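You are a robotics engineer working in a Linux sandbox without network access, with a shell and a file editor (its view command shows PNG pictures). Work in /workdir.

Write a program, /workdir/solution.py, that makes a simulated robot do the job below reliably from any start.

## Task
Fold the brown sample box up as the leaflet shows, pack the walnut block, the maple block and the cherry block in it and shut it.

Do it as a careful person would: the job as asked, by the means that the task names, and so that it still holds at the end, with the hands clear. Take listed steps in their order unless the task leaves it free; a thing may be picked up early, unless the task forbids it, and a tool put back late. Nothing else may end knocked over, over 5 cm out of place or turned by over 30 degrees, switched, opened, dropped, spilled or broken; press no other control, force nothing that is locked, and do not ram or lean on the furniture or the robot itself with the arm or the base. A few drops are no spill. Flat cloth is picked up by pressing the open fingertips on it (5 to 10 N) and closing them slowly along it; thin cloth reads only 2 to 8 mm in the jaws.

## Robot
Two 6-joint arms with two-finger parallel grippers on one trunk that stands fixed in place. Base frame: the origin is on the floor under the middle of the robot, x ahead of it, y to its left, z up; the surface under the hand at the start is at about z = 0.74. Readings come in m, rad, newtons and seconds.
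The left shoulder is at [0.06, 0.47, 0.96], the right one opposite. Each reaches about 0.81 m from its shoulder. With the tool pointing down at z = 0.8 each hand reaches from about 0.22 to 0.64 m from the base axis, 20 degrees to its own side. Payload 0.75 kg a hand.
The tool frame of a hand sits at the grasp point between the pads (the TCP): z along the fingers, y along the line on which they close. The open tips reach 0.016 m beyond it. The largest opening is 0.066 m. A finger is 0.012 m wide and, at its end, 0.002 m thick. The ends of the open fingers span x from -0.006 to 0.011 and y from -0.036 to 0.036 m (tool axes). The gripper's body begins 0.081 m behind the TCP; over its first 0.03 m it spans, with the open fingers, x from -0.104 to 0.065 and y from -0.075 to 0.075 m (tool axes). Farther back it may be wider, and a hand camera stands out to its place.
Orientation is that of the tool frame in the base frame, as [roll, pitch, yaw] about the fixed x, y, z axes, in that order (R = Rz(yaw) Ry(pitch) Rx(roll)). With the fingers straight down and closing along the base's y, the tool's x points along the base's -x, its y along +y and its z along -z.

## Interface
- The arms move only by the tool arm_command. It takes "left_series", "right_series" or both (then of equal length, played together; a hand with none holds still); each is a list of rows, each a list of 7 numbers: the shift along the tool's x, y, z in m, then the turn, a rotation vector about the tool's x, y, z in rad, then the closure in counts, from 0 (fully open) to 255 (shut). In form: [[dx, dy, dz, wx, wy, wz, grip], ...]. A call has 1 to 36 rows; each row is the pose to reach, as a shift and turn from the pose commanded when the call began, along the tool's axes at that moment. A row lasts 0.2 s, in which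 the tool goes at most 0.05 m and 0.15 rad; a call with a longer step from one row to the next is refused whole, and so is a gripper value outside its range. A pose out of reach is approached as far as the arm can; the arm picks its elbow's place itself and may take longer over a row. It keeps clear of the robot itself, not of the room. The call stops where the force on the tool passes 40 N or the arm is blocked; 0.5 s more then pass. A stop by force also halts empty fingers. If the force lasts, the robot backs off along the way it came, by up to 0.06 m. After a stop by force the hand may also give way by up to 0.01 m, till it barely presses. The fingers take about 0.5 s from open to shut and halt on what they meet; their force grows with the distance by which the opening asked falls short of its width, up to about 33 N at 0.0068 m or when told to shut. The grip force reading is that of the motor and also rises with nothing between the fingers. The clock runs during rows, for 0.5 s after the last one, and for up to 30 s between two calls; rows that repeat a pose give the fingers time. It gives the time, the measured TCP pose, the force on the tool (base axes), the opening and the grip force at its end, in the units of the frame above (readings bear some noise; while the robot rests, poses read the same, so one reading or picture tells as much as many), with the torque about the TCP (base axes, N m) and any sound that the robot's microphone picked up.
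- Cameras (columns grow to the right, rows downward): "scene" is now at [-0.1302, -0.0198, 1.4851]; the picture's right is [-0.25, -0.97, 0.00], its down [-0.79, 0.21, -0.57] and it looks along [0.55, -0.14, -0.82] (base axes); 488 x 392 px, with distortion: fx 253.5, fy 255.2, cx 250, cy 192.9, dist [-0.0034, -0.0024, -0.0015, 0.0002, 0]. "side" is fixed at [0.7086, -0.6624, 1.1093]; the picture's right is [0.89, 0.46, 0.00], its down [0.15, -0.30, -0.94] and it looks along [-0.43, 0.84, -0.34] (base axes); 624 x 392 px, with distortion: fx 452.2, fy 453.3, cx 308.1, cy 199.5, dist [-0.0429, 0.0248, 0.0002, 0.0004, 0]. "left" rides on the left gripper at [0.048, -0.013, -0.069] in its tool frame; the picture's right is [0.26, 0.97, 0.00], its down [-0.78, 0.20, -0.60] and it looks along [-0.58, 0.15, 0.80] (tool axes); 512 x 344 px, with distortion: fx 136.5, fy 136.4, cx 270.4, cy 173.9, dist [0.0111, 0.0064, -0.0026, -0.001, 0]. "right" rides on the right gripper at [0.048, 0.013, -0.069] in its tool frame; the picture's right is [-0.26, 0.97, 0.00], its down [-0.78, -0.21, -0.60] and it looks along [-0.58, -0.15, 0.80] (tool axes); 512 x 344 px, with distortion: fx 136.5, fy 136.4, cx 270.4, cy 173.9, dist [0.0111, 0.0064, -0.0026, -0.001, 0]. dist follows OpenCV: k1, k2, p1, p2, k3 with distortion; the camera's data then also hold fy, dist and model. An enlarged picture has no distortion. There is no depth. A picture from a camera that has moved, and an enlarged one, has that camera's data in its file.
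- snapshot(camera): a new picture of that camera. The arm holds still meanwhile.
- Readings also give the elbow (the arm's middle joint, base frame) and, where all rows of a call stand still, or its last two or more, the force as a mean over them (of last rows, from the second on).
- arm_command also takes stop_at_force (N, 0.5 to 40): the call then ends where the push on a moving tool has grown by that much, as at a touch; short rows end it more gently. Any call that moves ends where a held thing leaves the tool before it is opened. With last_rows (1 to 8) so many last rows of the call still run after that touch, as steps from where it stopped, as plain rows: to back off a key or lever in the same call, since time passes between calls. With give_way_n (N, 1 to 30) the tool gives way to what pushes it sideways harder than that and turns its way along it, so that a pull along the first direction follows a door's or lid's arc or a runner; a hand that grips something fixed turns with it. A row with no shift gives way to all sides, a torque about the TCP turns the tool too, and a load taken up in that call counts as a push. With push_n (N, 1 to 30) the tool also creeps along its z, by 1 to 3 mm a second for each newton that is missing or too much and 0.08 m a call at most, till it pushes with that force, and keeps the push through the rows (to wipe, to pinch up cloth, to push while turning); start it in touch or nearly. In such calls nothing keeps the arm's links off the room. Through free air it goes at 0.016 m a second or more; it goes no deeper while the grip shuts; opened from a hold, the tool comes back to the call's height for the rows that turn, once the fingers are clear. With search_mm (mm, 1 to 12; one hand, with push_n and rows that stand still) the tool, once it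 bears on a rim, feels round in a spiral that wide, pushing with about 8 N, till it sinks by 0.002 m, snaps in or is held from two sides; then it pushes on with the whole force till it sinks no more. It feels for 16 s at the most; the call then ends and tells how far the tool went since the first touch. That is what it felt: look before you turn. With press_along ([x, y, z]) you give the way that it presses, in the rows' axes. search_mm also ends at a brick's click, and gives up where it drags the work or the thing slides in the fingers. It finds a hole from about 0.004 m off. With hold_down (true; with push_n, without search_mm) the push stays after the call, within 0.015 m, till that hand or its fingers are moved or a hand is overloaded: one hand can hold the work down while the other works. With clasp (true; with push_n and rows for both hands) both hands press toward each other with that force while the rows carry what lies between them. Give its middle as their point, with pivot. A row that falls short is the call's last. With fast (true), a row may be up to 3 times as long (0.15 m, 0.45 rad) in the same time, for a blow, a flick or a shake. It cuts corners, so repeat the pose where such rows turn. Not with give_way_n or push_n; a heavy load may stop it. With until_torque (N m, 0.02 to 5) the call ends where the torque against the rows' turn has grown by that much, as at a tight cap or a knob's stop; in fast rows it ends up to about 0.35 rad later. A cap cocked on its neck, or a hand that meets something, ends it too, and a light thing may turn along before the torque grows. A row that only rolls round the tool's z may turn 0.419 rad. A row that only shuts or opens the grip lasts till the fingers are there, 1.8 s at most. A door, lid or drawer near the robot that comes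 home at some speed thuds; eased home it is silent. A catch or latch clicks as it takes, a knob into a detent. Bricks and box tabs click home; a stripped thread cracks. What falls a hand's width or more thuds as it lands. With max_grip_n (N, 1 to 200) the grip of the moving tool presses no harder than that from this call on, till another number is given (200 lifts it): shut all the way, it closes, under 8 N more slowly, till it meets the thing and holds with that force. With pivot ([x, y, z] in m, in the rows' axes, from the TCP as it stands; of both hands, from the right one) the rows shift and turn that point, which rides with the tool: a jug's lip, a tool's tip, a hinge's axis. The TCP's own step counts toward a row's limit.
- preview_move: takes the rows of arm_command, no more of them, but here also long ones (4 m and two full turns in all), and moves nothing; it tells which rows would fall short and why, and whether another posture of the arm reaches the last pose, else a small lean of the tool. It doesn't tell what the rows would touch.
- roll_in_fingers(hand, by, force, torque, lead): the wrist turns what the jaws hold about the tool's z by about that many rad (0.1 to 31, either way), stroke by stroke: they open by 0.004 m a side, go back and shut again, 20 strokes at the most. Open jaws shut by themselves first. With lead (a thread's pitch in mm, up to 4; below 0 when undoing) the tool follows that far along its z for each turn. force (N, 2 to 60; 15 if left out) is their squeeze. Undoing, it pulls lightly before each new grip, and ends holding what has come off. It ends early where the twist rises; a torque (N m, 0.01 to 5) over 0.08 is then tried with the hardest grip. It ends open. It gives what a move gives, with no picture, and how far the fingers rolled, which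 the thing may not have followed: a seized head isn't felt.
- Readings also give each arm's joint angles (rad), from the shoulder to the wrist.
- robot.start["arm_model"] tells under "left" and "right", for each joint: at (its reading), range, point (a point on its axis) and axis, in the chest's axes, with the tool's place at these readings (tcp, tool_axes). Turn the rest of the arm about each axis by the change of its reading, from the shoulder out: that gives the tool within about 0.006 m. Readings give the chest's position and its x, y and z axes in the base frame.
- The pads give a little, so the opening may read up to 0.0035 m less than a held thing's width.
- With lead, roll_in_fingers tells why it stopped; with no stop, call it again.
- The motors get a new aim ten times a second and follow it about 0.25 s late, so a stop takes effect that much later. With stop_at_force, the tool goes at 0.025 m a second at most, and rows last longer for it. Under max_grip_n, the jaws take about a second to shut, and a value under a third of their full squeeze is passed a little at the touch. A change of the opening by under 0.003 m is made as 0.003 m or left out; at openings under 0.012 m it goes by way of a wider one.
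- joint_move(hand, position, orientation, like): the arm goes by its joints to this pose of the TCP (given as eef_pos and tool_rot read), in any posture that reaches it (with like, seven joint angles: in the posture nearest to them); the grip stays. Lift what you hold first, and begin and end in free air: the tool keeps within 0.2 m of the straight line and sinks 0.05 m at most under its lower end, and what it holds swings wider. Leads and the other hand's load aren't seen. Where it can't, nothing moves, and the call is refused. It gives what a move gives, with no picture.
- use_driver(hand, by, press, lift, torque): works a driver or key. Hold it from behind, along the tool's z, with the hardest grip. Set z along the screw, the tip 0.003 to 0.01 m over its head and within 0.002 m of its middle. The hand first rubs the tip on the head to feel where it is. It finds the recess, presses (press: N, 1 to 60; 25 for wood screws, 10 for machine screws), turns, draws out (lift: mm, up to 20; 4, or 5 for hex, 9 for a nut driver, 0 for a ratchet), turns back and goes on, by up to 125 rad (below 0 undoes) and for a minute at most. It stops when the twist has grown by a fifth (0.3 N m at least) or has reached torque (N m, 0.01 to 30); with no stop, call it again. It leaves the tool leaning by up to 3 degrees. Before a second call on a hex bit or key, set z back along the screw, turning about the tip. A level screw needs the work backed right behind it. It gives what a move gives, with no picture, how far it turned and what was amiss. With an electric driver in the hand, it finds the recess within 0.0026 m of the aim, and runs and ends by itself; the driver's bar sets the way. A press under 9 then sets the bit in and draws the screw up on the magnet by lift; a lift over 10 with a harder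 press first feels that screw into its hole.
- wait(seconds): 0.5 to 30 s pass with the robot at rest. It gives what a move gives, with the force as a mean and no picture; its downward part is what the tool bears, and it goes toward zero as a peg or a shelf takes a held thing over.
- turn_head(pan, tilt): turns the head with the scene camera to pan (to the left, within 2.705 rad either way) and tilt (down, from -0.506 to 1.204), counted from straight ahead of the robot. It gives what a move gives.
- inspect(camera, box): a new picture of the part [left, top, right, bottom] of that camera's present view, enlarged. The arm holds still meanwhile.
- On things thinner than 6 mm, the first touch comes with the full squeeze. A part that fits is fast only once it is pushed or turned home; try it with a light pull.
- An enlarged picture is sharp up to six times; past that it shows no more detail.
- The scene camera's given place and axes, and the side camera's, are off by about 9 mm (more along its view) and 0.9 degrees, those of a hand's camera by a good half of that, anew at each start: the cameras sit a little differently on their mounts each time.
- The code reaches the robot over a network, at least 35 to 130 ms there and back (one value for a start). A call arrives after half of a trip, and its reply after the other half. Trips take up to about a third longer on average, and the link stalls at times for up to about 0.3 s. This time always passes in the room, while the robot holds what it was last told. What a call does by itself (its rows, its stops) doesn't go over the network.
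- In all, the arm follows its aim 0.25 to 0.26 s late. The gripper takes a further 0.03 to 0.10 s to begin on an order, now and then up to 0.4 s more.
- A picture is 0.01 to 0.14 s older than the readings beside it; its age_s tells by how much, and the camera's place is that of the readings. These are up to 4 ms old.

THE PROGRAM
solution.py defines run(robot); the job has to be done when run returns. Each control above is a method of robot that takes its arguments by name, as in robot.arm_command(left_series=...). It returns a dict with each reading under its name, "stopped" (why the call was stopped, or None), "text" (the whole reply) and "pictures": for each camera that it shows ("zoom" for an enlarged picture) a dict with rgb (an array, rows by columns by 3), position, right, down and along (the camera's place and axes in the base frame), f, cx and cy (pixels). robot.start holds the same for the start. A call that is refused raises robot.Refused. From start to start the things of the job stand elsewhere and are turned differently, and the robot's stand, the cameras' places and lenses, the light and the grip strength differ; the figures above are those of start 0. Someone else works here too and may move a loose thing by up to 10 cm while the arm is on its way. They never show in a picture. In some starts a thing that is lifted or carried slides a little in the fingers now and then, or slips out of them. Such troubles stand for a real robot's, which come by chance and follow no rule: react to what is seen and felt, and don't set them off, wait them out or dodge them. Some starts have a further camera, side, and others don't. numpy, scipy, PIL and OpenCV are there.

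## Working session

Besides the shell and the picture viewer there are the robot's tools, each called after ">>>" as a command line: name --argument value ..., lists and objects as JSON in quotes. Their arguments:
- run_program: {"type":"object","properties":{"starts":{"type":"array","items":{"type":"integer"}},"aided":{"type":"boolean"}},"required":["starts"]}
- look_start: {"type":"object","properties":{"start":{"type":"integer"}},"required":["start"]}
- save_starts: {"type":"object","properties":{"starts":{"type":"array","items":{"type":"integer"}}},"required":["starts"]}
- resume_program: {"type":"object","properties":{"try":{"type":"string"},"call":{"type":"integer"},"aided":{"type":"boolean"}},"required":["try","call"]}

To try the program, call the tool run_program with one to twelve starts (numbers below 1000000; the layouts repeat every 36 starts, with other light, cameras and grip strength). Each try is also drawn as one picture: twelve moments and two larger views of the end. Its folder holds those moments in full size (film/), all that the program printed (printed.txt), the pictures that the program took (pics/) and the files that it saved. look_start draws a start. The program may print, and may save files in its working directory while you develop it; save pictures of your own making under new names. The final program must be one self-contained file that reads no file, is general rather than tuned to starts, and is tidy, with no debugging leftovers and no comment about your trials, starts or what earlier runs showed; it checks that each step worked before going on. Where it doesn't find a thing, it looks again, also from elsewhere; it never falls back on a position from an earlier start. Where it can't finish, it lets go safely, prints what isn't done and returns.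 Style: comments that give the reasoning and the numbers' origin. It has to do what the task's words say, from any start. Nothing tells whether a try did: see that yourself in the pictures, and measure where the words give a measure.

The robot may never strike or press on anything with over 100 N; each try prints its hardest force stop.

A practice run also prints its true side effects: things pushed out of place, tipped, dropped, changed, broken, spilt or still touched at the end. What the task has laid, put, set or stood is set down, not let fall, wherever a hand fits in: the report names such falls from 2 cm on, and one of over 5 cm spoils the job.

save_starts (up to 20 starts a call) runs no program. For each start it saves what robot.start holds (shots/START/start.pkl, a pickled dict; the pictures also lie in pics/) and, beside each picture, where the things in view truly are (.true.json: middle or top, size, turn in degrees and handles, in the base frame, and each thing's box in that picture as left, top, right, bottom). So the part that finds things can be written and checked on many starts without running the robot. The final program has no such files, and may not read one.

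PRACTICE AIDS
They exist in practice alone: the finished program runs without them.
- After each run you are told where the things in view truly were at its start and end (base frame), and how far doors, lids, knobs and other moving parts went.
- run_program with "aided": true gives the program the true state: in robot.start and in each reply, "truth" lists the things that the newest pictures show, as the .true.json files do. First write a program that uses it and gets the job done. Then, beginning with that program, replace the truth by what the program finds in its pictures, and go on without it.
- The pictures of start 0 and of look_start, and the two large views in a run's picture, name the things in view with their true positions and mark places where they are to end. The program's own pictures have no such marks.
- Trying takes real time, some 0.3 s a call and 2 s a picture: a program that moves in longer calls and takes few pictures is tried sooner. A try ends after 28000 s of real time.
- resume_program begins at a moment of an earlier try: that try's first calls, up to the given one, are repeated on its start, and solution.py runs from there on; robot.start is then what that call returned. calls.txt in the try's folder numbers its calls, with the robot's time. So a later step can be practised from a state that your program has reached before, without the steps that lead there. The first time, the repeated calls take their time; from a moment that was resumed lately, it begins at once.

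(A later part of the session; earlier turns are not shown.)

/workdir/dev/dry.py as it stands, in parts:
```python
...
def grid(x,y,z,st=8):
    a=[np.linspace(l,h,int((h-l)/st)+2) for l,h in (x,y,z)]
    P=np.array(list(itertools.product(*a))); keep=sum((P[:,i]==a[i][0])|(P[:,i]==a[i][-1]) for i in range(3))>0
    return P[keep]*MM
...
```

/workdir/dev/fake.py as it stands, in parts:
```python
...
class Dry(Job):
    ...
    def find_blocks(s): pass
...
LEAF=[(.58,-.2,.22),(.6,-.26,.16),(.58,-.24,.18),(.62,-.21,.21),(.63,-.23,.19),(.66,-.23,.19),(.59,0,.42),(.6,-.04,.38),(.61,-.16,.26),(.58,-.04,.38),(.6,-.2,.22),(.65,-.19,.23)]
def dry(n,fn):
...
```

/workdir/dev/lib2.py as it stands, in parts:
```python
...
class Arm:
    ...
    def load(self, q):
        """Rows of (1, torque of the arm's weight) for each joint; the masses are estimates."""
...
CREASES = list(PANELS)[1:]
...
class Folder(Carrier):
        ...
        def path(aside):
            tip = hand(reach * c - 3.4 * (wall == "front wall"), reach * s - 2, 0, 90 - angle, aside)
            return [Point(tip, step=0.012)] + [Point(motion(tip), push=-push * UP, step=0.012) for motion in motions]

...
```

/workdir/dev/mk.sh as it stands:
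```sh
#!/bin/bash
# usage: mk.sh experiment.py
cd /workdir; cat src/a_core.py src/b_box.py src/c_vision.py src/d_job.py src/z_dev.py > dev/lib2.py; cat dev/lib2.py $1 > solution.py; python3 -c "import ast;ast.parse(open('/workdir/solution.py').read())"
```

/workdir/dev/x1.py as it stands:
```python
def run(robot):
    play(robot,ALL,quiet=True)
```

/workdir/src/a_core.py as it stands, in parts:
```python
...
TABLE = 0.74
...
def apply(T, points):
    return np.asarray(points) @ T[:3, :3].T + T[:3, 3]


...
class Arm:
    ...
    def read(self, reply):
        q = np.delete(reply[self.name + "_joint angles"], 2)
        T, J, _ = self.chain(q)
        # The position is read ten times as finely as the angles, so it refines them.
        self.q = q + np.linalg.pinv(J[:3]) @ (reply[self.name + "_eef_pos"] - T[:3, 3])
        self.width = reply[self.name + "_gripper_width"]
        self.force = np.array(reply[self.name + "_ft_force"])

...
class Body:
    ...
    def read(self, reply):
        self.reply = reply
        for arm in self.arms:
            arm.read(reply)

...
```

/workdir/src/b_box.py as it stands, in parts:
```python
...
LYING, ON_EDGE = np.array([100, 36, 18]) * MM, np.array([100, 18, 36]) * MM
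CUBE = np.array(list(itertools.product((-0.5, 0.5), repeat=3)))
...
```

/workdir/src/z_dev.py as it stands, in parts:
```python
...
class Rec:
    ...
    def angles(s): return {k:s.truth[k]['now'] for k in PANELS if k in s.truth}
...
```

```bash
cd /workdir && cat src/z_dev.py; echo ------; cat dev/ev_seq.py
```

```text
# ---------------------------------------------------------------- dev harness
import pickle, time, os, traceback, copy, sys
np.set_printoptions(precision=3, suppress=True, linewidth=170)
def truth_name(n):
    n=n.replace('brown sample box ','').replace('right','far').replace('left','near').replace('lid wing','wing').replace('lid flap','flap')
    return n
def short(n): return ''.join(w[0] for w in n.replace('wing','Wing').split()) if ' ' in n else n
class Rec:
    def __init__(s,robot):
        s._r=robot; s.start=robot.start; s.Refused=robot.Refused; s.log=[]; s.truth={}; s.n=0; s.base=0; s.tag=''; s.t0=time.time(); s.fresh=set(); s.said={}; s.why=None
        s._tr(robot.start)
    def _tr(s,r):
        t=r.get('truth')
        if t is None: return
        if isinstance(t,dict): t=t['things']
        s.fresh=set()
        for x in t:
            k=truth_name(x['name']); s.truth[k]=x; s.fresh.add(k)
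    def __getattr__(s,k):
        if k.startswith('_'): raise AttributeError(k)
        def f(**a):
            r=getattr(s._r,k)(**a); s.n+=1; s._tr(r)
            keep=dict(r)
            if 'pictures' in keep: keep['pictures']={c:dict(p,rgb=cv2.imencode('.png',p['rgb'])[1]) for c,p in (r['pictures'] or {}).items()}
            s.log.append(dict(call=k,args=a,r=keep,tag=s.tag,why=s.why,n=s.base+s.n,extra=s.extra() if keep.get('pictures') else None))
            ex=[l for l in r['text'].split('\n') if l and k in('arm_command','wait','joint_move') and not l.startswith(('left_','right_','time','chest','head','left joints','right joints','stops so far'))]
            if ex: print('  !',s.base+s.n,s.tag,[x[:160] for x in ex])
            return r
        return f
    def extra(s): return None
    def place(s):
        b=s.truth['brown sample box']; yaw=np.radians(b['yaw'])
        if all(k in s.fresh for k in('front wall','back wall')):
            d=np.subtract(s.truth['back wall']['pivot'],s.truth['front wall']['pivot']); y2=np.arctan2(-d[0],d[1])
            yaw+=np.clip(0.7*wrap(y2-yaw),-0.009,0.009)
        return on_table(b['centre'][0],b['centre'][1],yaw)
    def angles(s): return {k:s.truth[k]['now'] for k in PANELS if k in s.truth}
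    def block(s,n):
        b=s.truth[n+' block']; return on_table(b['centre'][0],b['centre'][1],np.radians(b['yaw']),b['centre'][2]-TABLE)
    def state(s):
        b=s.truth['brown sample box']
        return '%s y%g t%g '%(b['centre'][:2],b['yaw'],b.get('tilt',0))+' '.join('%s%s=%.0f'%(short(k),'' if k in s.fresh else '?',v) for k,v in s.angles().items() if abs(v)>0.6 and abs(v-s.said.get(k,0))>1.5 and not s.said.update({k:v}))
class Aided(Job):
    """real perception; the truth is only printed"""
    G=None; traced=()
    def N(s): return s.robot.base+s.robot.n
    def known(s): return s.G is not None and 'brown sample box' in s.robot.truth
    def begin(s):
        Job.begin(s)
        if s.robot.truth: s.G=s.box.place@inverse(s.robot.place()); print('G',untwist(s.G)*1000)
        print('head',untwist(inverse(s.head.told)@s.head.pose)*1e3,'leaflet',s.leaflet.min(0),'edge %.3f'%s.table_edge)
    def glance(s,*loose):
        f=sys._getframe(1); caller=f.f_back.f_code.co_name if f.f_code.co_name in('look','check_box') else f.f_code.co_name
        s.robot.why=('look',loose,caller); t=time.process_time(); b=s.box; ok=Job.glance(s,*loose); s.robot.why=None
        txt='    look %d %s %s'%(s.N(),caller,'' if ok else 'NOT FOUND'); show=loose or not ok or caller=='settle' or s.box.away_from(b)>0.006
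        if s.known():
            tb=Box(s.G@s.robot.place(),s.robot.angles()); d=s.box.numbers()-tb.numbers(); d[:2]*=1e3; d[2]=np.degrees(wrap(d[2]))
            show=show or np.abs(d[:2]).max()>3 or abs(d[2])>1.5
            txt+=' moved %.0f err %.1f %.1f %.1f '%(s.box.away_from(b)*1e3,*d[:3])+' '.join('%s=%.0f/%.0f'%(short(n),s.box.angles[n],tb.angles[n]) for n,e in zip(CREASES,d[3:]) if n in loose or (abs(e)>7 and n in s.robot.fresh and not('ront' in n and 'ear' in n[-3:] and tb.angles['inner wall']>50) and tb.angles['lid']<60))
        else: txt+=' %s '%s.box.numbers()[:3]+' '.join('%s=%.0f'%(short(n),s.box.angles[n]) for n in loose)
        if show: print(txt,'cpu %.1f'%(time.process_time()-t))
        return ok
    def tblock(s,n): return s.G@s.robot.block(n)
    def berr(s,n,b):
        if not s.known(): return ''
        D=inverse(s.tblock(n))@b.place; return 'e(%.0f %.0f %.0f %.0f)'%(*D[:3,3]*1e3,np.degrees(wrap(yaw_of(D),np.pi)))
    def find_blocks(s):
        s.robot.why=('blocks',); Job.find_blocks(s); s.robot.why=None
        print('    blocks',s.N(),*['%s %.3f %.3f %.0f %s'%(n[0],*b.place[:2,3],np.degrees(yaw_of(b.place)),s.berr(n,b)) for n,b in s.blocks.items()])
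    def block_shift(s,name,arm):
        s.robot.why=('hover',name,arm.name)
        try: r=Job.block_shift(s,name,arm)
        finally: s.robot.why=None
        print('      hover',s.N(),name[0],arm.name[0],s.berr(name,s.blocks[name]),'edge'*(s.blocks[name].size is ON_EDGE)); return r
    def in_fingers(s,name,arm,planned):
        s.robot.why=('held',name,arm.name)
        try: r=Job.in_fingers(s,name,arm,planned)
        finally: s.robot.why=None
        tilt=s.robot.truth.get(name+' block',{}).get('tilt',0)
        if abs(r[1])>0.004 or tilt>3: print('      held',s.N(),name[0],'off %.0f'%(r[1]*1e3),s.berr(name,Block(arm.tip()@planned)),'tilt',tilt)
        return r
    def move(s,paths,**o):
        Job.move(s,paths,**o); f=sys._getframe(1)
        if f.f_code.co_name in s.traced: s.note('%s:%d'%(f.f_code.co_name,f.f_lineno-f.f_code.co_firstlineno),list(paths)[0])
    def note(s,what,arm,info=(),half=0.16):
        s.zoom(s.box.at(0,65),0.29)
        print('  ',what,s.N(),((apply(inverse(s.box.place),arm.tip()[:3,3]))*1e3).round(1),((arm.tip()-arm.tip(arm.planned))[:3,3]*1e3).round(1),'w%.1f g%.1f'%(arm.width*1e3,s.body.reply[arm.name+'_gripper_force']),arm.force,s.robot.state())
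    def mark(s,name):
        n=s.robot.base+s.robot.n
        s.marks[name]=copy.deepcopy(dict(n=n,arms=[a.__dict__ for a in s.arms],truth=s.robot.truth,job=plain({k:v for k,v in s.__dict__.items() if k not in('robot','body','left','right','arms','marks')})))
        print('MARK',name,n,'t %.0f'%s.body.reply['time'])
def plain(x):
    if isinstance(x,(Box,View,Block)): return ('obj',type(x).__name__,x.__dict__)
    if isinstance(x,dict): return {k:plain(v) for k,v in x.items()}
    return x
def unplain(x):
    if isinstance(x,tuple) and len(x)==3 and isinstance(x[0],str) and x[0]=='obj':
        o=object.__new__(globals()[x[1]]); o.__dict__.update(x[2]); return o
    if isinstance(x,dict): return {k:unplain(v) for k,v in x.items()}
    return x
def play(robot,steps,source=None,cls=None,quiet=False):
    """source: (glob of runs, mark): the run whose mark matches the present readings is taken."""
    import glob
    real=sys.stdout
    if quiet: sys.stdout=open('out.txt','w')
    robot=Rec(robot); job=(cls or Aided)(robot); job.marks={}
    if source:
        best=[]
        for f in glob.glob('/workdir/runs/%s/marks.pkl'%source[0]):
            m=pickle.load(open(f,'rb')).get(source[1])
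            if m: best.append((sum(np.abs(a.q-c['q']).sum() for a,c in zip(job.arms,m['arms'])),f,m))
        d,f,m=min(best,key=lambda b:b[0]); print('resumed',f,source[1],round(d,4))
        for a,c in zip(job.arms,m['arms']): a.__dict__.update(c)
        job.body.read(robot.start); job.__dict__.update(unplain(m['job'])); robot.base=m['n']
        for k,v in m['truth'].items(): robot.truth.setdefault(k,v)
    robot.extra=lambda:dict(q=[a.q.copy() for a in job.arms],width=[a.width for a in job.arms],cal=[(a.offsets,a.shift,a.mount) for a in job.arms],G=job.G,head_error=job.head_error,card=dict(job.card),leaflet=job.leaflet,truth=copy.deepcopy(robot.truth),fresh=set(robot.fresh),box=job.box and (job.box.place.copy(),dict(job.box.angles)),blocks={n:(b.place.copy(),b.size) for n,b in job.blocks.items()})
    try:
        for step in steps:
            name=step if isinstance(step,str) else step.__name__
            robot.tag=name; print('==',name)
            getattr(job,step)() if isinstance(step,str) else step(job)
            job.mark(name)
    except Exception: traceback.print_exc(file=__import__('sys').stdout)
    job.mark('end')
    pickle.dump(job.marks,open('marks.pkl','wb')); pickle.dump(robot.log,open('log.pkl','wb'))
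    sys.stdout.flush(); sys.stdout=real
    print('real s',round(time.time()-robot.t0),'calls',robot.n)
ALL=['begin','clear_table','far_side','near_side','ears','front_up','front_roll','wings','flap','back_wall','pack','shut']
------
# replays the looks of logged runs through the real glance, carrying the estimate along
import sys,os
os.environ['OMP_NUM_THREADS']='1'; os.environ['OPENBLAS_NUM_THREADS']='1'
sys.path.insert(0,'/workdir/dev')
from ev_block import *
def one(run):
    log,marks,arms=load(run); fix=head_fix(log)[0]; sheet,edge=leaflet_mask(log,fix); R=[]
    job=object.__new__(Job); job.box=None; prev=None
    for e in log:
        if not(e['why'] and e['why'][0] in('look','blocks') and e['call']=='inspect' and e['extra']['box']): continue
        tb=true_box(e); lb=Box(*e['extra']['box'])
        if job.box is None: job.box=Box(tb.place)
        else:
            if lb.away_from(prev)>1e-6: job.box=Box(lb.place,job.box.angles)
            for n in CREASES:
                if lb.angles[n]!=prev.angles[n]: job.box.angles[n]=lb.angles[n]
        prev=tb
        if e['why'][0]=='blocks': continue
        loose=loose_of(e); caller=e['why'][2]
        if caller=='swing_ear': w=e['why'][1][0]; job.box.angles[w]=min(job.box.angles[w],86)
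        v=view_of(e,fix,arms,False); v.hide(sheet,4); job.blocks={n:true_block(e,n) for n in BLOCKS}; job.zoom=lambda *a:v
        t=time.process_time(); b=job.box; ok=job.glance(*loose)
        if 'inner wall' in loose and job.box.angles['front wall']>78: job.box.angles.update(dict.fromkeys(loose,90))
        hands=max(a.tip()[1,3]*-a.sign<0.35 for a in arms)
        R.append((run,e['n'],e['tag'],caller+'H'*int(hands),loose,job.box.numbers(),tb.numbers(),ok,(job.box.away_from(b),tb.away_from(lb)),time.process_time()-t))
    return R
def report(R):
    import collections; G=collections.defaultdict(list)
    for r in R: G[(r[2],r[4][0] if r[4] else 'H' if r[3][-1]=='H' else '-')].append(r)
    for k,rs in G.items():
        d=np.array([r[5]-r[6] for r in rs]); d[:,:2]*=1e3; d[:,2]=np.degrees(d[:,2])
        s='%-11s %-4s n%d miss%d sd %s max %s'%(k[0],short(k[1]),len(rs),sum(not r[7] for r in rs),d[:,:3].std(0).round(1),np.abs(d[:,:3]).max(0).round(1))
        for n in CREASES:
            a=d[:,3+CREASES.index(n)]
            if n in rs[0][4] or np.abs(a).max()>7: s+=' %s %.0f..%.0f'%(short(n),a.min(),a.max())
        if k[1]=='H': s+=' mv %.0f/%.0f'%tuple(1e3*np.max([r[8] for r in rs],0))
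        print(' '.join(s.split()),'t%.1f'%np.mean([r[9] for r in rs]))
if __name__=='__main__':
    runs=[os.path.basename(r) for r in sorted(glob.glob('/workdir/runs/'+sys.argv[1]+'*'))]
    with Pool(2) as p: R=sum(p.map(one,runs,1),[])
    pickle.dump(R,open('/tmp/R.pkl','wb')); report(R)
```

```bash
cd /workdir && sed -i "s/if caller=='swing_ear': w=/if caller=='swing_ear' and e['why'][1]: w=/" dev/ev_seq.py && time python3 dev/ev_seq.py '04[34]' 2>&1 | tail -40
```

```text
far_side H n73 miss0 sd [0.6 0.5 0.3] max [2.1 1.4 1. ] mv 19/2 t0.1
far_side - n27 miss0 sd [0.9 1.8 0.5] max [4. 6.9 1.1] t0.2
far_side fs n26 miss0 sd [0.5 0.5 0.4] max [2. 1.2 1. ] fs -2..3 ffe -3..2 fbe -3..2 t1.0
near_side H n55 miss0 sd [0.6 0.6 0.3] max [2. 1.6 0.7] mv 2/2 t0.1
near_side ns n26 miss0 sd [0.6 0.6 0.4] max [1.9 1.4 0.8] ns -1..1 nfe -4..-0 nbe -6..-0 t1.2
ears H n117 miss0 sd [0.4 0.6 0.3] max [1.4 1.8 0.8] mv 5/5 t0.2
ears - n13 miss0 sd [0.4 0.5 0.3] max [1.4 1.5 0.7] t0.2
ears nfe n13 miss0 sd [0.3 0.7 0.4] max [0.7 1.3 0.9] nfe 2..5 t0.4
ears ffe n13 miss0 sd [0.5 0.7 0.3] max [1.5 1.2 0.6] ffe 2..6 t0.4
ears nbe n13 miss0 sd [0.3 0.6 0.2] max [1. 1.1 0.4] nbe -1..2 t0.4
ears fbe n13 miss0 sd [0.4 0.5 0.3] max [1.4 1.2 0.7] fbe 0..2 t0.4
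front_up H n57 miss0 sd [0.5 0.6 0.3] max [1.4 1.5 1. ] fw -0..10 wt -16..0 mv 2/3 t0.2
front_up fw n27 miss0 sd [0.5 0.8 0.3] max [0.9 1.7 0.9] fw 0..10 wt -16..0 t0.3
front_roll H n26 miss0 sd [0.4 0.7 0.3] max [1.1 1.7 0.8] fw 1..10 wt -16..-1 mv 1/2 t0.2
front_roll fw n13 miss2 sd [ 38.7 107.2 0.3] max [113.8 298.4 0.8] fw -43..2 wt -89..10 iw -52..2 ffe 6..8 nfe 4..9 t1.4
wings H n98 miss0 sd [0.6 0.7 0.4] max [1.4 2.2 1. ] wt -2..11 iw -8..3 ffe 5..13 nfe 5..9 nW -3..20 mv 3/5 t0.2
wings - n16 miss0 sd [0.7 0.7 0.4] max [1.3 1.5 0.8] wt -1..10 iw -8..3 ffe 5..13 nfe 5..9 t0.2
wings nW n24 miss0 sd [0.6 0.6 0.4] max [1. 1.6 0.9] wt -2..10 iw -8..3 ffe 5..12 nfe 5..9 nW -2..21 t0.6
wings fW n20 miss0 sd [0.5 0.7 0.4] max [1.4 1.8 1. ] wt -2..10 iw -8..3 ffe 4..11 nfe 6..8 fW -2..3 t0.5
flap H n43 miss0 sd [0.5 0.7 0.4] max [1.3 1.8 0.9] wt -2..7 ffe 4..11 nfe 6..8 mv 2/2 t0.2
flap flap n20 miss0 sd [0.7 0.6 0.4] max [1.8 1.6 0.8] wt -1..7 flap -4..2 ffe 5..11 nfe 6..8 t0.5
back_wall H n50 miss0 sd [0.5 0.7 0.3] max [1.6 1.8 0.8] wt -1..8 ffe 5..11 nfe 6..9 mv 1/2 t0.2
back_wall - n10 miss0 sd [0.5 0.5 0.2] max [0.9 1.3 0.6] ffe 5..11 nfe 7..8 t0.2
back_wall bw n20 miss0 sd [0.4 0.7 0.4] max [1. 1.5 0.8] wt -1..8 bw -1..3 lid -3..1 ffe 6..10 nfe 7..10 t1.1
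pack - n41 miss0 sd [0.4 0.6 0.4] max [1. 1.7 0.9] wt -1..9 ffe 6..10 nfe 8..11 t0.3
shut H n20 miss0 sd [0.5 0.6 0.3] max [1. 1.7 0.8] wt -0..9 ffe 6..9 nfe 7..11 mv 1/1 t0.2
shut bw n10 miss0 sd [0.3 1.1 0.3] max [0.6 4. 0.6] wt -0..9 bw -0..4 lid -4..1 flap -32..-20 ffe 6..10 nfe 8..11 nW -37..-1 t1.2
front_up - n3 miss0 sd [0.2 0.3 0.1] max [1. 0.4 0.4] t0.2
near_side - n9 miss0 sd [0.7 0.6 0.5] max [1.9 1.1 0.7] t0.2
flap - n6 miss0 sd [0.8 0.6 0.5] max [1.6 1.4 0.8] ffe 5..8 nfe 6..8 t0.2
real	2m47.012s
user	4m58.012s
sys	0m6.447s
```

```bash
cd /workdir && cat dev/fake.py; echo -----; cat dev/dry.py; echo -----; cat dev/t_all.py; echo ----; cat dev/o.sh; echo ----; cat dev/sum.py; echo; sed -n 1,60p dev/ev_block.py
```

```text
# kinematic dry run: checks only that the code runs and the poses are reachable
import sys,pickle,json,glob
exec(open('/workdir/solution.py').read())
class Fake:
    Refused=Exception
    def __init__(s,n):
        s.start=pickle.load(open(f'/workdir/shots/{n}/start.pkl','rb'))
    def wait(s,**k): pass
NEXT={'far side':(10,86),'near side':(11,85),'front wall':(7,38),'inner wall':(90,),'near wing':(11,90),'far wing':(11,90),'flap':(8,68),'back wall':(16,43),'lid':(90,)}
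class Dry(Job):
    def look(s,*loose):
        for n in loose if sys._getframe(1).f_code.co_name=='until' else ():
            a=s.box.angles; was=s.was.get(n,0); a[n]=s.was[n]=next((x for x in NEXT.get(n,(84,)) if x>was+1),was)
            if n=='inner wall': a['front wall']=a['wall top']=90
    def find_blocks(s): pass
    def block_shift(s,name,arm): return np.eye(4)
    def check_grip(s,name,arm): pass
    def pull(s,name):
        print('  pull',name); Job.pull(s,name); b=s.blocks[name]; arm=min(s.arms,key=lambda a:np.linalg.norm(a.shoulder-b.place[:3,3]))
        b.place=moved(b.place,0.05*unit((arm.shoulder-b.place[:3,3])*[1,1,0]))
    def put(s,name,arm,tip):
        print('  put',name,arm.name,tip[:3,3].round(3),'lean %.0f'%np.degrees(np.arccos(-tip[2,2]))); Job.put(s,name,arm,tip)
LEAF=[(.58,-.2,.22),(.6,-.26,.16),(.58,-.24,.18),(.62,-.21,.21),(.63,-.23,.19),(.66,-.23,.19),(.59,0,.42),(.6,-.04,.38),(.61,-.16,.26),(.58,-.04,.38),(.6,-.2,.22),(.65,-.19,.23)]
def dry(n,fn):
    f=Fake(n); job=Dry(f); body=job.body; job.was={}
    T={}
    for g in glob.glob(f'/workdir/shots/{n}/pics/*.true.json'):
        for t in json.load(open(g))['things']: T[t['name']]=t
    b=T['brown sample box']; job.box=Box(on_table(*b['centre'][:2],np.radians(b['yaw'])))
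    job.blocks={k:Block(on_table(*T[k+' block']['centre'][:2],np.radians(T[k+' block']['yaw']),0.009)) for k in BLOCKS}
    job.leaflet=LEAF[n]; job.table_edge=find_table_edge(View(f.start['pictures']['scene']))
    job.nrows=0
    for a in job.arms: a.planned=a.q=a.joints_for(rest(a))
    fn(job)
-----
# kinematic dry run with a rough collision model (no simulation)
exec(open('/workdir/dev/fake.py').read())
def grid(x,y,z,st=8):
    a=[np.linspace(l,h,int((h-l)/st)+2) for l,h in (x,y,z)]
    P=np.array(list(itertools.product(*a))); keep=sum((P[:,i]==a[i][0])|(P[:,i]==a[i][-1]) for i in range(3))>0
    return P[keep]*MM
def hand_points(arm,q,w):
    F=[]
    for side in (1,-1):
        c=finger_hull(side,w).reshape(5,4,3)
        for a,b in zip(c[:-1],c[1:]):
            for s in np.linspace(0,1,5): F.append(a+s*(b-a))
    F=np.vstack(F); y=13*arm.sign
    B=np.vstack([grid((-18,18),(-80,80),(-125,-97)),grid((30,66),(y-16,y+16),(-105,-72)),grid((-106,-60),(-22,22),(-165,-115)),grid((-40,40),(-40,40),(-215,-125),12)])
    T=arm.tip(q); _,_,(sh,el,wr)=arm.chain(q)
    A=np.vstack([a+s*(b-a) for a,b in ((sh,el),(el,wr)) for s in np.linspace(0,1,15)])
    return apply(T,F),apply(T,B),A
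def watch(job,verbose=True):
    body=job.body; job.tag=''
    def move(paths,**o):
        R={arm:Body.rows(arm,pts) for arm,pts in paths.items()}; n=max(map(len,R.values())); worst=[9,9,9,9,9]
        for i in range(n):
            for arm,rows in R.items():
                q,w,p=rows[min(i,len(rows)-1)]; arm.planned=arm.q=q; arm.opening=w; arm.width=max(w,0.002); arm.push=p
            H=[hand_points(a,a.q,a.opening) for a in job.arms]; P=[np.vstack(h[:2]) for h in H]
            d=min(gap(*P),gap(H[0][2],P[1])-0.04,gap(H[1][2],P[0])-0.04)
            allp=np.vstack(P); deck=np.hypot(np.maximum(allp[:,0]-0.17,0),np.maximum(allp[:,2]-0.833,0)).min()
            worst=np.minimum(worst,[d,min(h[1][:,2].min() for h in H)-TABLE,deck,min(a.q[4] for a in job.arms),min(a.q[2] for a in job.arms)])
        job.nrows+=n; job.ncalls+=1
        if verbose and (worst[0]<0.025 or worst[1]<0.03 or worst[2]<0.015 or worst[3]<0.4): print('   ',job.ncalls,'hands %.0f body-table %.0f deck %.0f q4 %.2f q2 %.2f'%(*(np.array(worst[:3])*1e3),*worst[3:]))
        return None
    body.move=move; job.ncalls=0; job.note=lambda *a,**k:None; job.slow=False
-----
exec(open('/workdir/dev/dry.py').read())
def g(job):
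    watch(job)
    for st in steps: print(st); getattr(job,st)()
    print(job.nrows,job.ncalls)
steps=ALL[1:] if len(sys.argv)<3 else sys.argv[2].split(',')
for n in sys.argv[1].split(','):
    print('== start',n); dry(int(n),g)
----
#!/bin/bash
# usage: o.sh RUN from-mark [width]
sed -n "/== $2/,\$p" /workdir/runs/$1/out.txt | grep -v "^  File\|~~\|\^\^\|^    [a-zA-Z_.]*[( ].*(\|^Traceback" | sed 's/ [a-z]*?\?=-\?1\b//g' | cut -c1-${3:-170}
----
import sys,glob,os
sys.path.insert(0,'/workdir/dev')
from lg import *
for run in sorted(glob.glob('/workdir/runs/'+sys.argv[1]+'*')):
    run=os.path.basename(run); log,marks,arms=load(run); out=[]
    for e in log:
        if e['why'] and e['why'][0]=='look' and e['why'][1] and e['extra'] and e['r'].get('pictures') and 'zoom' in e['r']['pictures']:
            t=e['extra']['truth']; n=e['why'][1][0]; out.append('%s%.0f'%(short(n),t[n]['now']))
        if e['r'].get('stopped'): out.append('STOP%d'%e['n'])
    print(run,' '.join(out))

import sys,os
os.environ['OMP_NUM_THREADS']='1'; os.environ['OPENBLAS_NUM_THREADS']='1'
sys.path.insert(0,'/workdir/dev')
from vis import *
import col, lib2
cv2.setNumThreads(1)
from multiprocessing import Pool
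def leaflet_mask(log,fix):
    v=View(pic([e for e in log if e['call']=='snapshot'][0])); v.pose=v.told@fix
    return find_leaflet(v),find_table_edge(v)
def err(b,t):
    if b is None: return np.full(3,np.nan)
    D=inverse(t.place)@b.place; return np.r_[D[:2,3]*1e3,np.degrees(wrap(yaw_of(D),np.pi))]
def one(run):
    log,marks,arms=load(run); fix=head_fix(log)[0]; ref=col.refs(log,arms,fix)[0]; sheet,edge=leaflet_mask(log,fix); R=[]; last=None
    for e in log:
        if not e['why'] or not e['r'].get('pictures'): continue
        if e['why'][0]=='look': last=e
        if e['why'][0]=='blocks' and 'b' in sys.argv[2]:
            v=view_of(e,fix,arms,False); v.card=ref['scene']; v.hide(sheet,2); box=true_box(e)
            top=overhead(v,(0.47,(edge+0.55)/2),(0.27,(0.55-edge)/2),0.002)
            for n in BLOCKS:
                t=true_block(e,n); g=t.at(np.r_[spot_block(top,n),0]); w=v; kind='wide'
                if np.linalg.norm(t.place[:2,3]-box.place[:2,3])<0.07 and e['tag']=='pack':
                    w=view_of(last,fix,arms,False); w.card=v.card; w.hide(box.corners('near side'),2); kind='box'
                g.place[2,3]=t.place[2,3]
                R.append((run,e['n'],kind,n,err(fit_block(w,n,[g]),t),np.linalg.norm(g.place[:2,3]-t.place[:2,3])*1e3))
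        if e['why'][0]=='hover' and 'h' in sys.argv[2]:
            v,arm=col.hand_view(e,arms); v.card=ref[arm.name]; n=e['why'][1]; t=true_block(e,n)
            v.hide(sheet,2); g=moved(t.place,[0.005,0.005,0]); b=fit_block(v,n,[Block(g),Block(moved(g,0.018*UP)),Block(moved(g,0.009*UP),ON_EDGE)]); R.append((run,e['n'],'hover'+('pull' if arm.width<0.01 else ''),n,err(b,t),0 if b is None else 1e3*(b.place[2,3]-t.place[2,3])))
        if e['why'][0]=='held' and 'g' in sys.argv[2]:
            v,arm=col.hand_view(e,arms); v.card=ref[arm.name]; n=e['why'][1]; t=true_block(e,n)
            if arm.width<0.02: continue
            v.hide(sheet,2)
            yaw=yaw_of(arm.tip()); P=arm.tip()[:3,3]; y=arm.tip()[:3,1]
            g=Block(pose(P+[0,0,0.002],rot_z(np.arctan2(y[1],y[0])+np.pi/2))); b=fit_held(v,n,g)
            if b is None: d=np.full(3,np.nan)
            else: D=(b.place-t.place)[:3,3]; d=np.r_[D@g.place[:3,0]*1e3,D[2]*1e3,np.degrees(np.arccos(b.place[2,2]))-e['extra']['truth'][n+' block'].get('tilt',0)]
            R.append((run,e['n'],'held',n,d,0))
    return R
if __name__=='__main__':
    runs=[os.path.basename(r) for r in sorted(glob.glob('/workdir/runs/'+sys.argv[1]+'*'))]
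    with Pool(2) as p: R=sum(p.map(one,runs,1),[])
    import collections; G=collections.defaultdict(list)
    for r in R: G[r[2:4]].append(r)
    for k,rs in sorted(G.items()):
        d=np.array([r[4] for r in rs]); print(k,len(rs),'none',np.isnan(d[:,0]).sum(),'mean',np.nanmean(d,0).round(1),'sd',np.nanstd(d,0).round(1),'max',np.nanmax(np.abs(d),0).round(1),'spot max %.0f'%max(r[5] for r in rs))
    bad=[r for r in R if not (np.abs(r[4])<[7,7,7]).all() or ('hover' in r[2] and abs(r[5])>3)]
    for r in bad[:25]: print(r[:4],r[4].round(1),round(r[5]))
```

```bash
cd /workdir && python3 - <<'E'
import pickle,numpy as np,sys
sys.path.insert(0,'dev')
from lib2 import CREASES
np.set_printoptions(precision=2,suppress=True,linewidth=170)
R=pickle.load(open('/tmp/R.pkl','rb'))
for r in R:
    i=[3+CREASES.index(n) for n in r[4]]
    if r[2] in('front_roll','shut') and r[4] or (r[2]=='wings' and r[4] and abs(r[5][i]-r[6][i]).max()>5) or (r[2]=='front_up' and r[4] and abs(r[5][i]-r[6][i]).max()>5) or (r[2]=='far_side' and r[8][0]>0.01 and r[3][-1]=='H') or (r[2]=='far_side' and abs(r[5]-r[6])[:2].max()>0.003):
        print(r[0],r[1],r[2],r[3],r[7],r[5][:3],r[6][:3],r[5][i],r[6][i])
E
```

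```text
043_start0 107 far_side approachH True [ 0.27  0.02 -0.46] [ 0.27  0.02 -0.45] [] []
043_start0 277 front_up until True [ 0.39 -0.04 -0.02] [ 0.39 -0.04 -0.01] [44.54] [34.9]
043_start0 291 front_up until True [ 0.39 -0.04 -0.02] [ 0.39 -0.04 -0.02] [49.2] [39.2]
043_start0 310 front_roll until True [ 0.39 -0.04 -0.02] [ 0.39 -0.04 -0.01] [90. 90. 90.] [89.4 90.8 88.3]
043_start0 493 shut until True [ 0.38  0.01 -0.02] [ 0.38  0.01 -0.02] [88.22 89.87 67.02] [87.2 92.5 86.9]
043_start1 268 front_up until True [ 0.39 -0.04 -0.01] [ 0.39 -0.05 -0.01] [44.74] [37.7]
043_start1 286 front_roll until True [ 0.4  -0.1  -0.04] [ 0.4  -0.1  -0.03] [52.7  64.84 19.73] [50.8 56.2 29.7]
043_start4 286 front_up until True [ 0.39 -0.04 -0.03] [ 0.39 -0.04 -0.03] [44.1] [38.2]
043_start4 305 front_roll until True [ 0.39 -0.05 -0.04] [ 0.39 -0.05 -0.04] [90. 90. 90.] [89.3 88.9 90.2]
043_start4 497 shut until True [ 0.39  0.01 -0.02] [ 0.39  0.01 -0.03] [88.32 90.24 65.5 ] [87.3 93.4 86.2]
043_start6 272 front_up until True [ 0.39 -0.04  0.  ] [ 0.39 -0.04  0.01] [45.33] [37.7]
043_start6 290 front_roll until False [ 0.39 -0.04  0.  ] [ 0.29 -0.34  0.02] [44.71  0.    0.  ] [87.4 89.2 51.8]
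043_start7 153 far_side settle True [ 0.39 -0.09  0.05] [ 0.39 -0.08  0.06] [] []
043_start7 320 front_up until True [ 0.39 -0.04 -0.  ] [ 0.39 -0.04  0.01] [44.9] [36.4]
043_start7 338 front_roll until False [ 0.39 -0.04 -0.  ] [ 0.28 -0.34 -0.01] [44.41  0.    0.  ] [86.1 83.8 52.4]
043_start9 302 front_up until True [ 0.39 -0.04  0.01] [ 0.39 -0.04  0.01] [44.3] [36.7]
043_start9 321 front_roll until True [ 0.39 -0.04  0.01] [ 0.39 -0.04  0.01] [90. 90. 90.] [89.4 88.1 90.9]
043_start9 367 wings until True [ 0.39 -0.11 -0.02] [ 0.39 -0.11 -0.03] [65.06] [44.5]
043_start9 537 shut until True [ 0.39  0.01 -0.01] [ 0.39  0.01 -0.01] [87.79 94.64 60.14] [87.5 93.2 86.5]
044_start10 276 front_roll until True [ 0.39 -0.05 -0.06] [ 0.39 -0.05 -0.05] [90. 90. 90.] [89.4 80.4 98.5]
044_start10 480 shut until True [ 0.39  0.01 -0.  ] [0.39 0.01 0.  ] [87.5  91.13 64.69] [87.5 93.6 86.1]
044_start11 110 far_side settle True [ 0.39 -0.09 -0.03] [ 0.39 -0.08 -0.03] [] []
044_start11 296 front_roll until True [ 0.39 -0.04 -0.03] [ 0.39 -0.04 -0.03] [90. 90. 90.] [89.4 88.8 90.3]
044_start11 491 shut until True [ 0.39  0.01 -0.01] [ 0.39  0.01 -0.01] [88.06 90.01 66.29] [87.3 93.4 86.2]
044_start2 136 far_side settle True [ 0.38 -0.09 -0.04] [ 0.38 -0.09 -0.06] [] []
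044_start2 331 front_roll until True [ 0.4  -0.04 -0.01] [ 0.39 -0.04 -0.02] [90. 90. 90.] [89.4 89.9 89.2]
044_start2 550 shut until True [ 0.38  0.   -0.01] [ 0.38 -0.   -0.02] [91.04 93.31 54.71] [87.3 92.6 86.9]
044_start3 292 front_roll until True [ 0.39 -0.04 -0.01] [ 0.39 -0.04 -0.  ] [90. 90. 90.] [89.4 88.6 90.5]
044_start3 487 shut until True [ 0.39  0.01 -0.03] [ 0.39  0.01 -0.02] [87.36 90.57 66.02] [87.3 92.9 86.6]
044_start6 291 front_roll until True [ 0.39 -0.04 -0.  ] [ 0.39 -0.04  0.01] [90. 90. 90.] [89.4 87.9 91.2]
044_start6 477 shut until True [ 0.39  0.01 -0.01] [ 0.39  0.01 -0.  ] [88.71 89.43 65.94] [87.3 93.5 86.1]
044_start7 111 far_side settle True [ 0.4  -0.09  0.05] [ 0.4  -0.09  0.06] [] []
044_start7 297 front_roll until True [ 0.39 -0.04  0.  ] [ 0.38 -0.04  0.01] [90. 90. 90.] [89.4 90.9 88.2]
044_start7 518 shut until True [ 0.39  0.01 -0.03] [ 0.39  0.01 -0.03] [87.71 93.6  61.67] [87.2 92.7 86.8]
044_start8 322 front_roll until True [ 0.39 -0.04 -0.02] [ 0.39 -0.04 -0.  ] [90. 90. 90.] [89.4 87.  92.1]
044_start8 541 shut until True [ 0.39  0.01 -0.01] [ 0.39  0.01 -0.  ] [89.4  89.4  65.36] [87.2 92.6 86.9]
```

```bash
cd /workdir && python3 - <<'E'
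s=open('dev/fake.py').read()
s=s.replace("""    def find_blocks(s): pass
""","""    def find_blocks(s): pass
    def glance(s,*loose): return True
    def in_fingers(s,name,arm,planned): return apply(planned,CUBE*LYING),0
""")
s=s.replace("""        for n in loose if sys._getframe(1).f_code.co_name=='until' else ():
""","""        if 'inner wall' in loose: s.box.angles['front wall']=90; s.body.heard='click click'
        if 'flap' in loose and 'lid' in loose: s.box.angles.update({'back wall':88,'lid':92})
        for n in loose[:1] if sys._getframe(1).f_code.co_name=='until' else ():
""")
s=s.replace("job.leaflet=LEAF[n];","x,a,b=LEAF[n]; job.leaflet=np.array([[x,a,TABLE],[x,b,TABLE],[x+.105,a,TABLE+.18],[x+.105,b,TABLE+.18]]);")
open('dev/fake.py','w').write(s)
s=open('dev/dry.py').read()
s=s.replace("grid(","grid3(")
open('dev/dry.py','w').write(s)
E
dev/mk.sh dev/x1.py; time python3 dev/t_all.py 1 2>&1 | tail -60
```

```text
== start 1
clear_table
  put cherry right [ 0.4   -0.34   0.747] lean 0
  put maple right [ 0.4   -0.42   0.749] lean 15
  put walnut left [0.5  0.   0.75] lean 25
  put walnut right [ 0.27 -0.34  0.75] lean 25
far_side
    58 hands 24 body-table 52 deck 125 q4 0.65 q2 1.03
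    59 hands 24 body-table 52 deck 125 q4 0.65 q2 1.16
near_side
    69 hands 21 body-table 64 deck 43 q4 0.54 q2 1.16
ears
    92 hands 342 body-table 70 deck 50 q4 0.34 q2 1.73
    93 hands 370 body-table 70 deck 50 q4 0.34 q2 1.74
    94 hands 370 body-table 70 deck 50 q4 0.34 q2 1.74
    95 hands 107 body-table 70 deck 50 q4 0.34 q2 1.74
    96 hands 26 body-table 70 deck 39 q4 0.34 q2 1.74
    97 hands 31 body-table 70 deck 50 q4 0.34 q2 1.74
    98 hands 73 body-table 70 deck 50 q4 0.34 q2 1.74
    99 hands 94 body-table 70 deck 50 q4 0.34 q2 1.74
    100 hands 91 body-table 101 deck 57 q4 0.37 q2 1.80
    114 hands 412 body-table 70 deck 50 q4 0.29 q2 2.01
    115 hands 439 body-table 70 deck 50 q4 0.29 q2 2.01
    116 hands 439 body-table 70 deck 50 q4 0.29 q2 2.01
    117 hands 107 body-table 70 deck 50 q4 0.29 q2 1.94
    118 hands 26 body-table 70 deck 39 q4 0.29 q2 1.63
    119 hands 31 body-table 70 deck 50 q4 0.29 q2 1.63
    120 hands 73 body-table 70 deck 50 q4 0.29 q2 1.74
    121 hands 95 body-table 70 deck 50 q4 0.29 q2 1.74
    122 hands 91 body-table 101 deck 57 q4 0.34 q2 1.74
front_up
front_roll
    159 hands 19 body-table 52 deck 140 q4 0.57 q2 1.24
    160 hands 24 body-table 52 deck 140 q4 0.57 q2 1.28
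    163 hands 12 body-table 80 deck 59 q4 0.63 q2 1.22
wings
    210 hands 24 body-table 52 deck 43 q4 0.64 q2 1.09
    211 hands 24 body-table 52 deck 75 q4 0.70 q2 1.09
flap
back_wall
    266 hands 115 body-table 19 deck 140 q4 0.58 q2 1.77
pack
  put walnut right [0.433 0.017 0.752] lean 15
  put maple right [0.347 0.017 0.75 ] lean 0
  put cherry right [0.39  0.017 0.751] lean 5
shut
    302 hands 24 body-table 72 deck 146 q4 0.58 q2 1.07
3194 309
real	0m18.387s
user	0m18.122s
sys	0m0.090s
```

```bash
cd /workdir && time python3 dev/t_all.py 0,2,3,4,5,6,7,8,9,10,11 clear_table,far_side,pack 2>&1 | grep -v "hands 2[0-9] body-table 52" | tail -120
```

```text
  put walnut right [ 0.4   -0.42   0.747] lean 0
  put maple left [ 0.44 -0.06  0.75] lean 25
  put maple right [ 0.53  -0.34   0.747] lean 0
far_side
    47 hands 78 body-table 57 deck 11 q4 0.48 q2 1.89
    48 hands 78 body-table 57 deck 11 q4 0.48 q2 1.67
pack
  put walnut right [0.433 0.017 0.752] lean 15
  put maple right [0.347 0.017 0.75 ] lean 0
  put cherry right [0.39  0.017 0.751] lean 5
1037 106
== start 5
clear_table
  put walnut left [0.38  0.    0.751] lean 5
  put walnut right [ 0.4   -0.34   0.747] lean 0
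  put maple left [0.38  0.    0.753] lean 25
  put maple right [ 0.4   -0.42   0.747] lean 0
  pull cherry
  put cherry right [ 0.53  -0.34   0.749] lean 20
far_side
    52 hands 120 body-table 57 deck 21 q4 0.33 q2 1.45
    53 hands 118 body-table 57 deck 21 q4 0.33 q2 1.45
pack
    86 hands 602 body-table 61 deck 139 q4 0.30 q2 2.01
    87 hands 623 body-table 61 deck 139 q4 0.30 q2 2.01
    88 hands 522 body-table 72 deck 139 q4 0.34 q2 1.78
  put walnut right [0.433 0.017 0.752] lean 15
  put maple right [0.347 0.017 0.75 ] lean 0
  put cherry right [0.39  0.017 0.751] lean 5
1095 111
== start 6
clear_table
  put cherry right [ 0.4   -0.34   0.749] lean 15
  put walnut left [ 0.46 -0.06  0.75] lean 30
  put walnut right [ 0.4   -0.42   0.747] lean 0
  put maple left [ 0.46 -0.06  0.75] lean 30
  put maple right [ 0.53  -0.34   0.747] lean 0
far_side
pack
  put walnut right [0.433 0.017 0.752] lean 15
  put maple right [0.347 0.017 0.75 ] lean 0
  put cherry right [0.39  0.017 0.751] lean 5
1090 106
== start 7
clear_table
  put cherry right [ 0.4  -0.34  0.75] lean 30
  put walnut left [0.38 0.   0.75] lean 0
  put walnut right [ 0.4   -0.42   0.747] lean 0
  put maple left [0.38 0.   0.75] lean 0
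  put maple right [ 0.53  -0.34   0.747] lean 0
far_side
    47 hands 121 body-table 57 deck 46 q4 0.37 q2 1.18
    48 hands 121 body-table 57 deck 46 q4 0.37 q2 1.19
pack
  put walnut right [0.433 0.017 0.752] lean 15
  put maple right [0.347 0.017 0.75 ] lean 0
  put cherry right [0.39  0.017 0.751] lean 5
1032 106
== start 8
clear_table
  put cherry right [ 0.4   -0.34   0.749] lean 15
    6 hands 615 body-table 60 deck 139 q4 0.30 q2 2.01
    7 hands 624 body-table 60 deck 139 q4 0.30 q2 2.01
    8 hands 611 body-table 61 deck 139 q4 0.30 q2 2.01
  put walnut left [0.38 0.   0.75] lean 0
  put walnut right [ 0.4   -0.42   0.747] lean 0
  pull maple
  put maple left [0.46  0.    0.749] lean 15
  put maple right [ 0.53  -0.34   0.749] lean 15
far_side
    52 hands 128 body-table 57 deck 18 q4 0.37 q2 1.89
    53 hands 125 body-table 57 deck 18 q4 0.37 q2 1.43
pack
  put walnut right [0.433 0.017 0.752] lean 15
  put maple right [0.347 0.017 0.75 ] lean 0
  put cherry right [0.39  0.017 0.751] lean 5
1032 111
== start 9
clear_table
  put cherry right [ 0.4  -0.34  0.75] lean 25
  put walnut left [ 0.38 -0.06  0.75] lean 25
  put walnut right [ 0.53  -0.34   0.747] lean 0
  put maple left [ 0.38 -0.06  0.75] lean 25
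  put maple right [ 0.66  -0.3    0.749] lean 15
far_side
    47 hands 103 body-table 42 deck 11 q4 0.33 q2 0.82
    48 hands 103 body-table 42 deck 11 q4 0.33 q2 0.82
pack
  put walnut right [0.433 0.017 0.752] lean 15
  put maple right [0.347 0.017 0.752] lean 15
  put cherry right [0.39  0.017 0.751] lean 5
1051 106
== start 10
clear_table
  put cherry right [ 0.4   -0.34   0.747] lean 0
  put walnut left [0.38 0.   0.75] lean 0
  put walnut right [ 0.4   -0.42   0.747] lean 0
  pull maple
  put maple right [ 0.27 -0.34  0.75] lean 30
far_side
    43 hands 81 body-table 57 deck 17 q4 0.32 q2 1.10
    44 hands 81 body-table 57 deck 17 q4 0.32 q2 1.10
pack
  put walnut right [0.433 0.017 0.752] lean 15
  put maple right [0.347 0.017 0.75 ] lean 0
  put cherry right [0.39  0.017 0.751] lean 5
974 102
== start 11
clear_table
  put cherry right [ 0.4   -0.34   0.747] lean 0
  put walnut left [0.38 0.   0.75] lean 0
  put walnut right [ 0.4   -0.42   0.747] lean 0
  put maple left [0.5  0.   0.75] lean 30
  put maple right [ 0.53 -0.34  0.75] lean 25
far_side
pack
  put walnut right [0.433 0.017 0.752] lean 15
  put maple right [0.347 0.017 0.75 ] lean 0
  put cherry right [0.39  0.017 0.751] lean 5
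981 106
real	1m25.157s
user	1m23.204s
sys	0m0.197s
```

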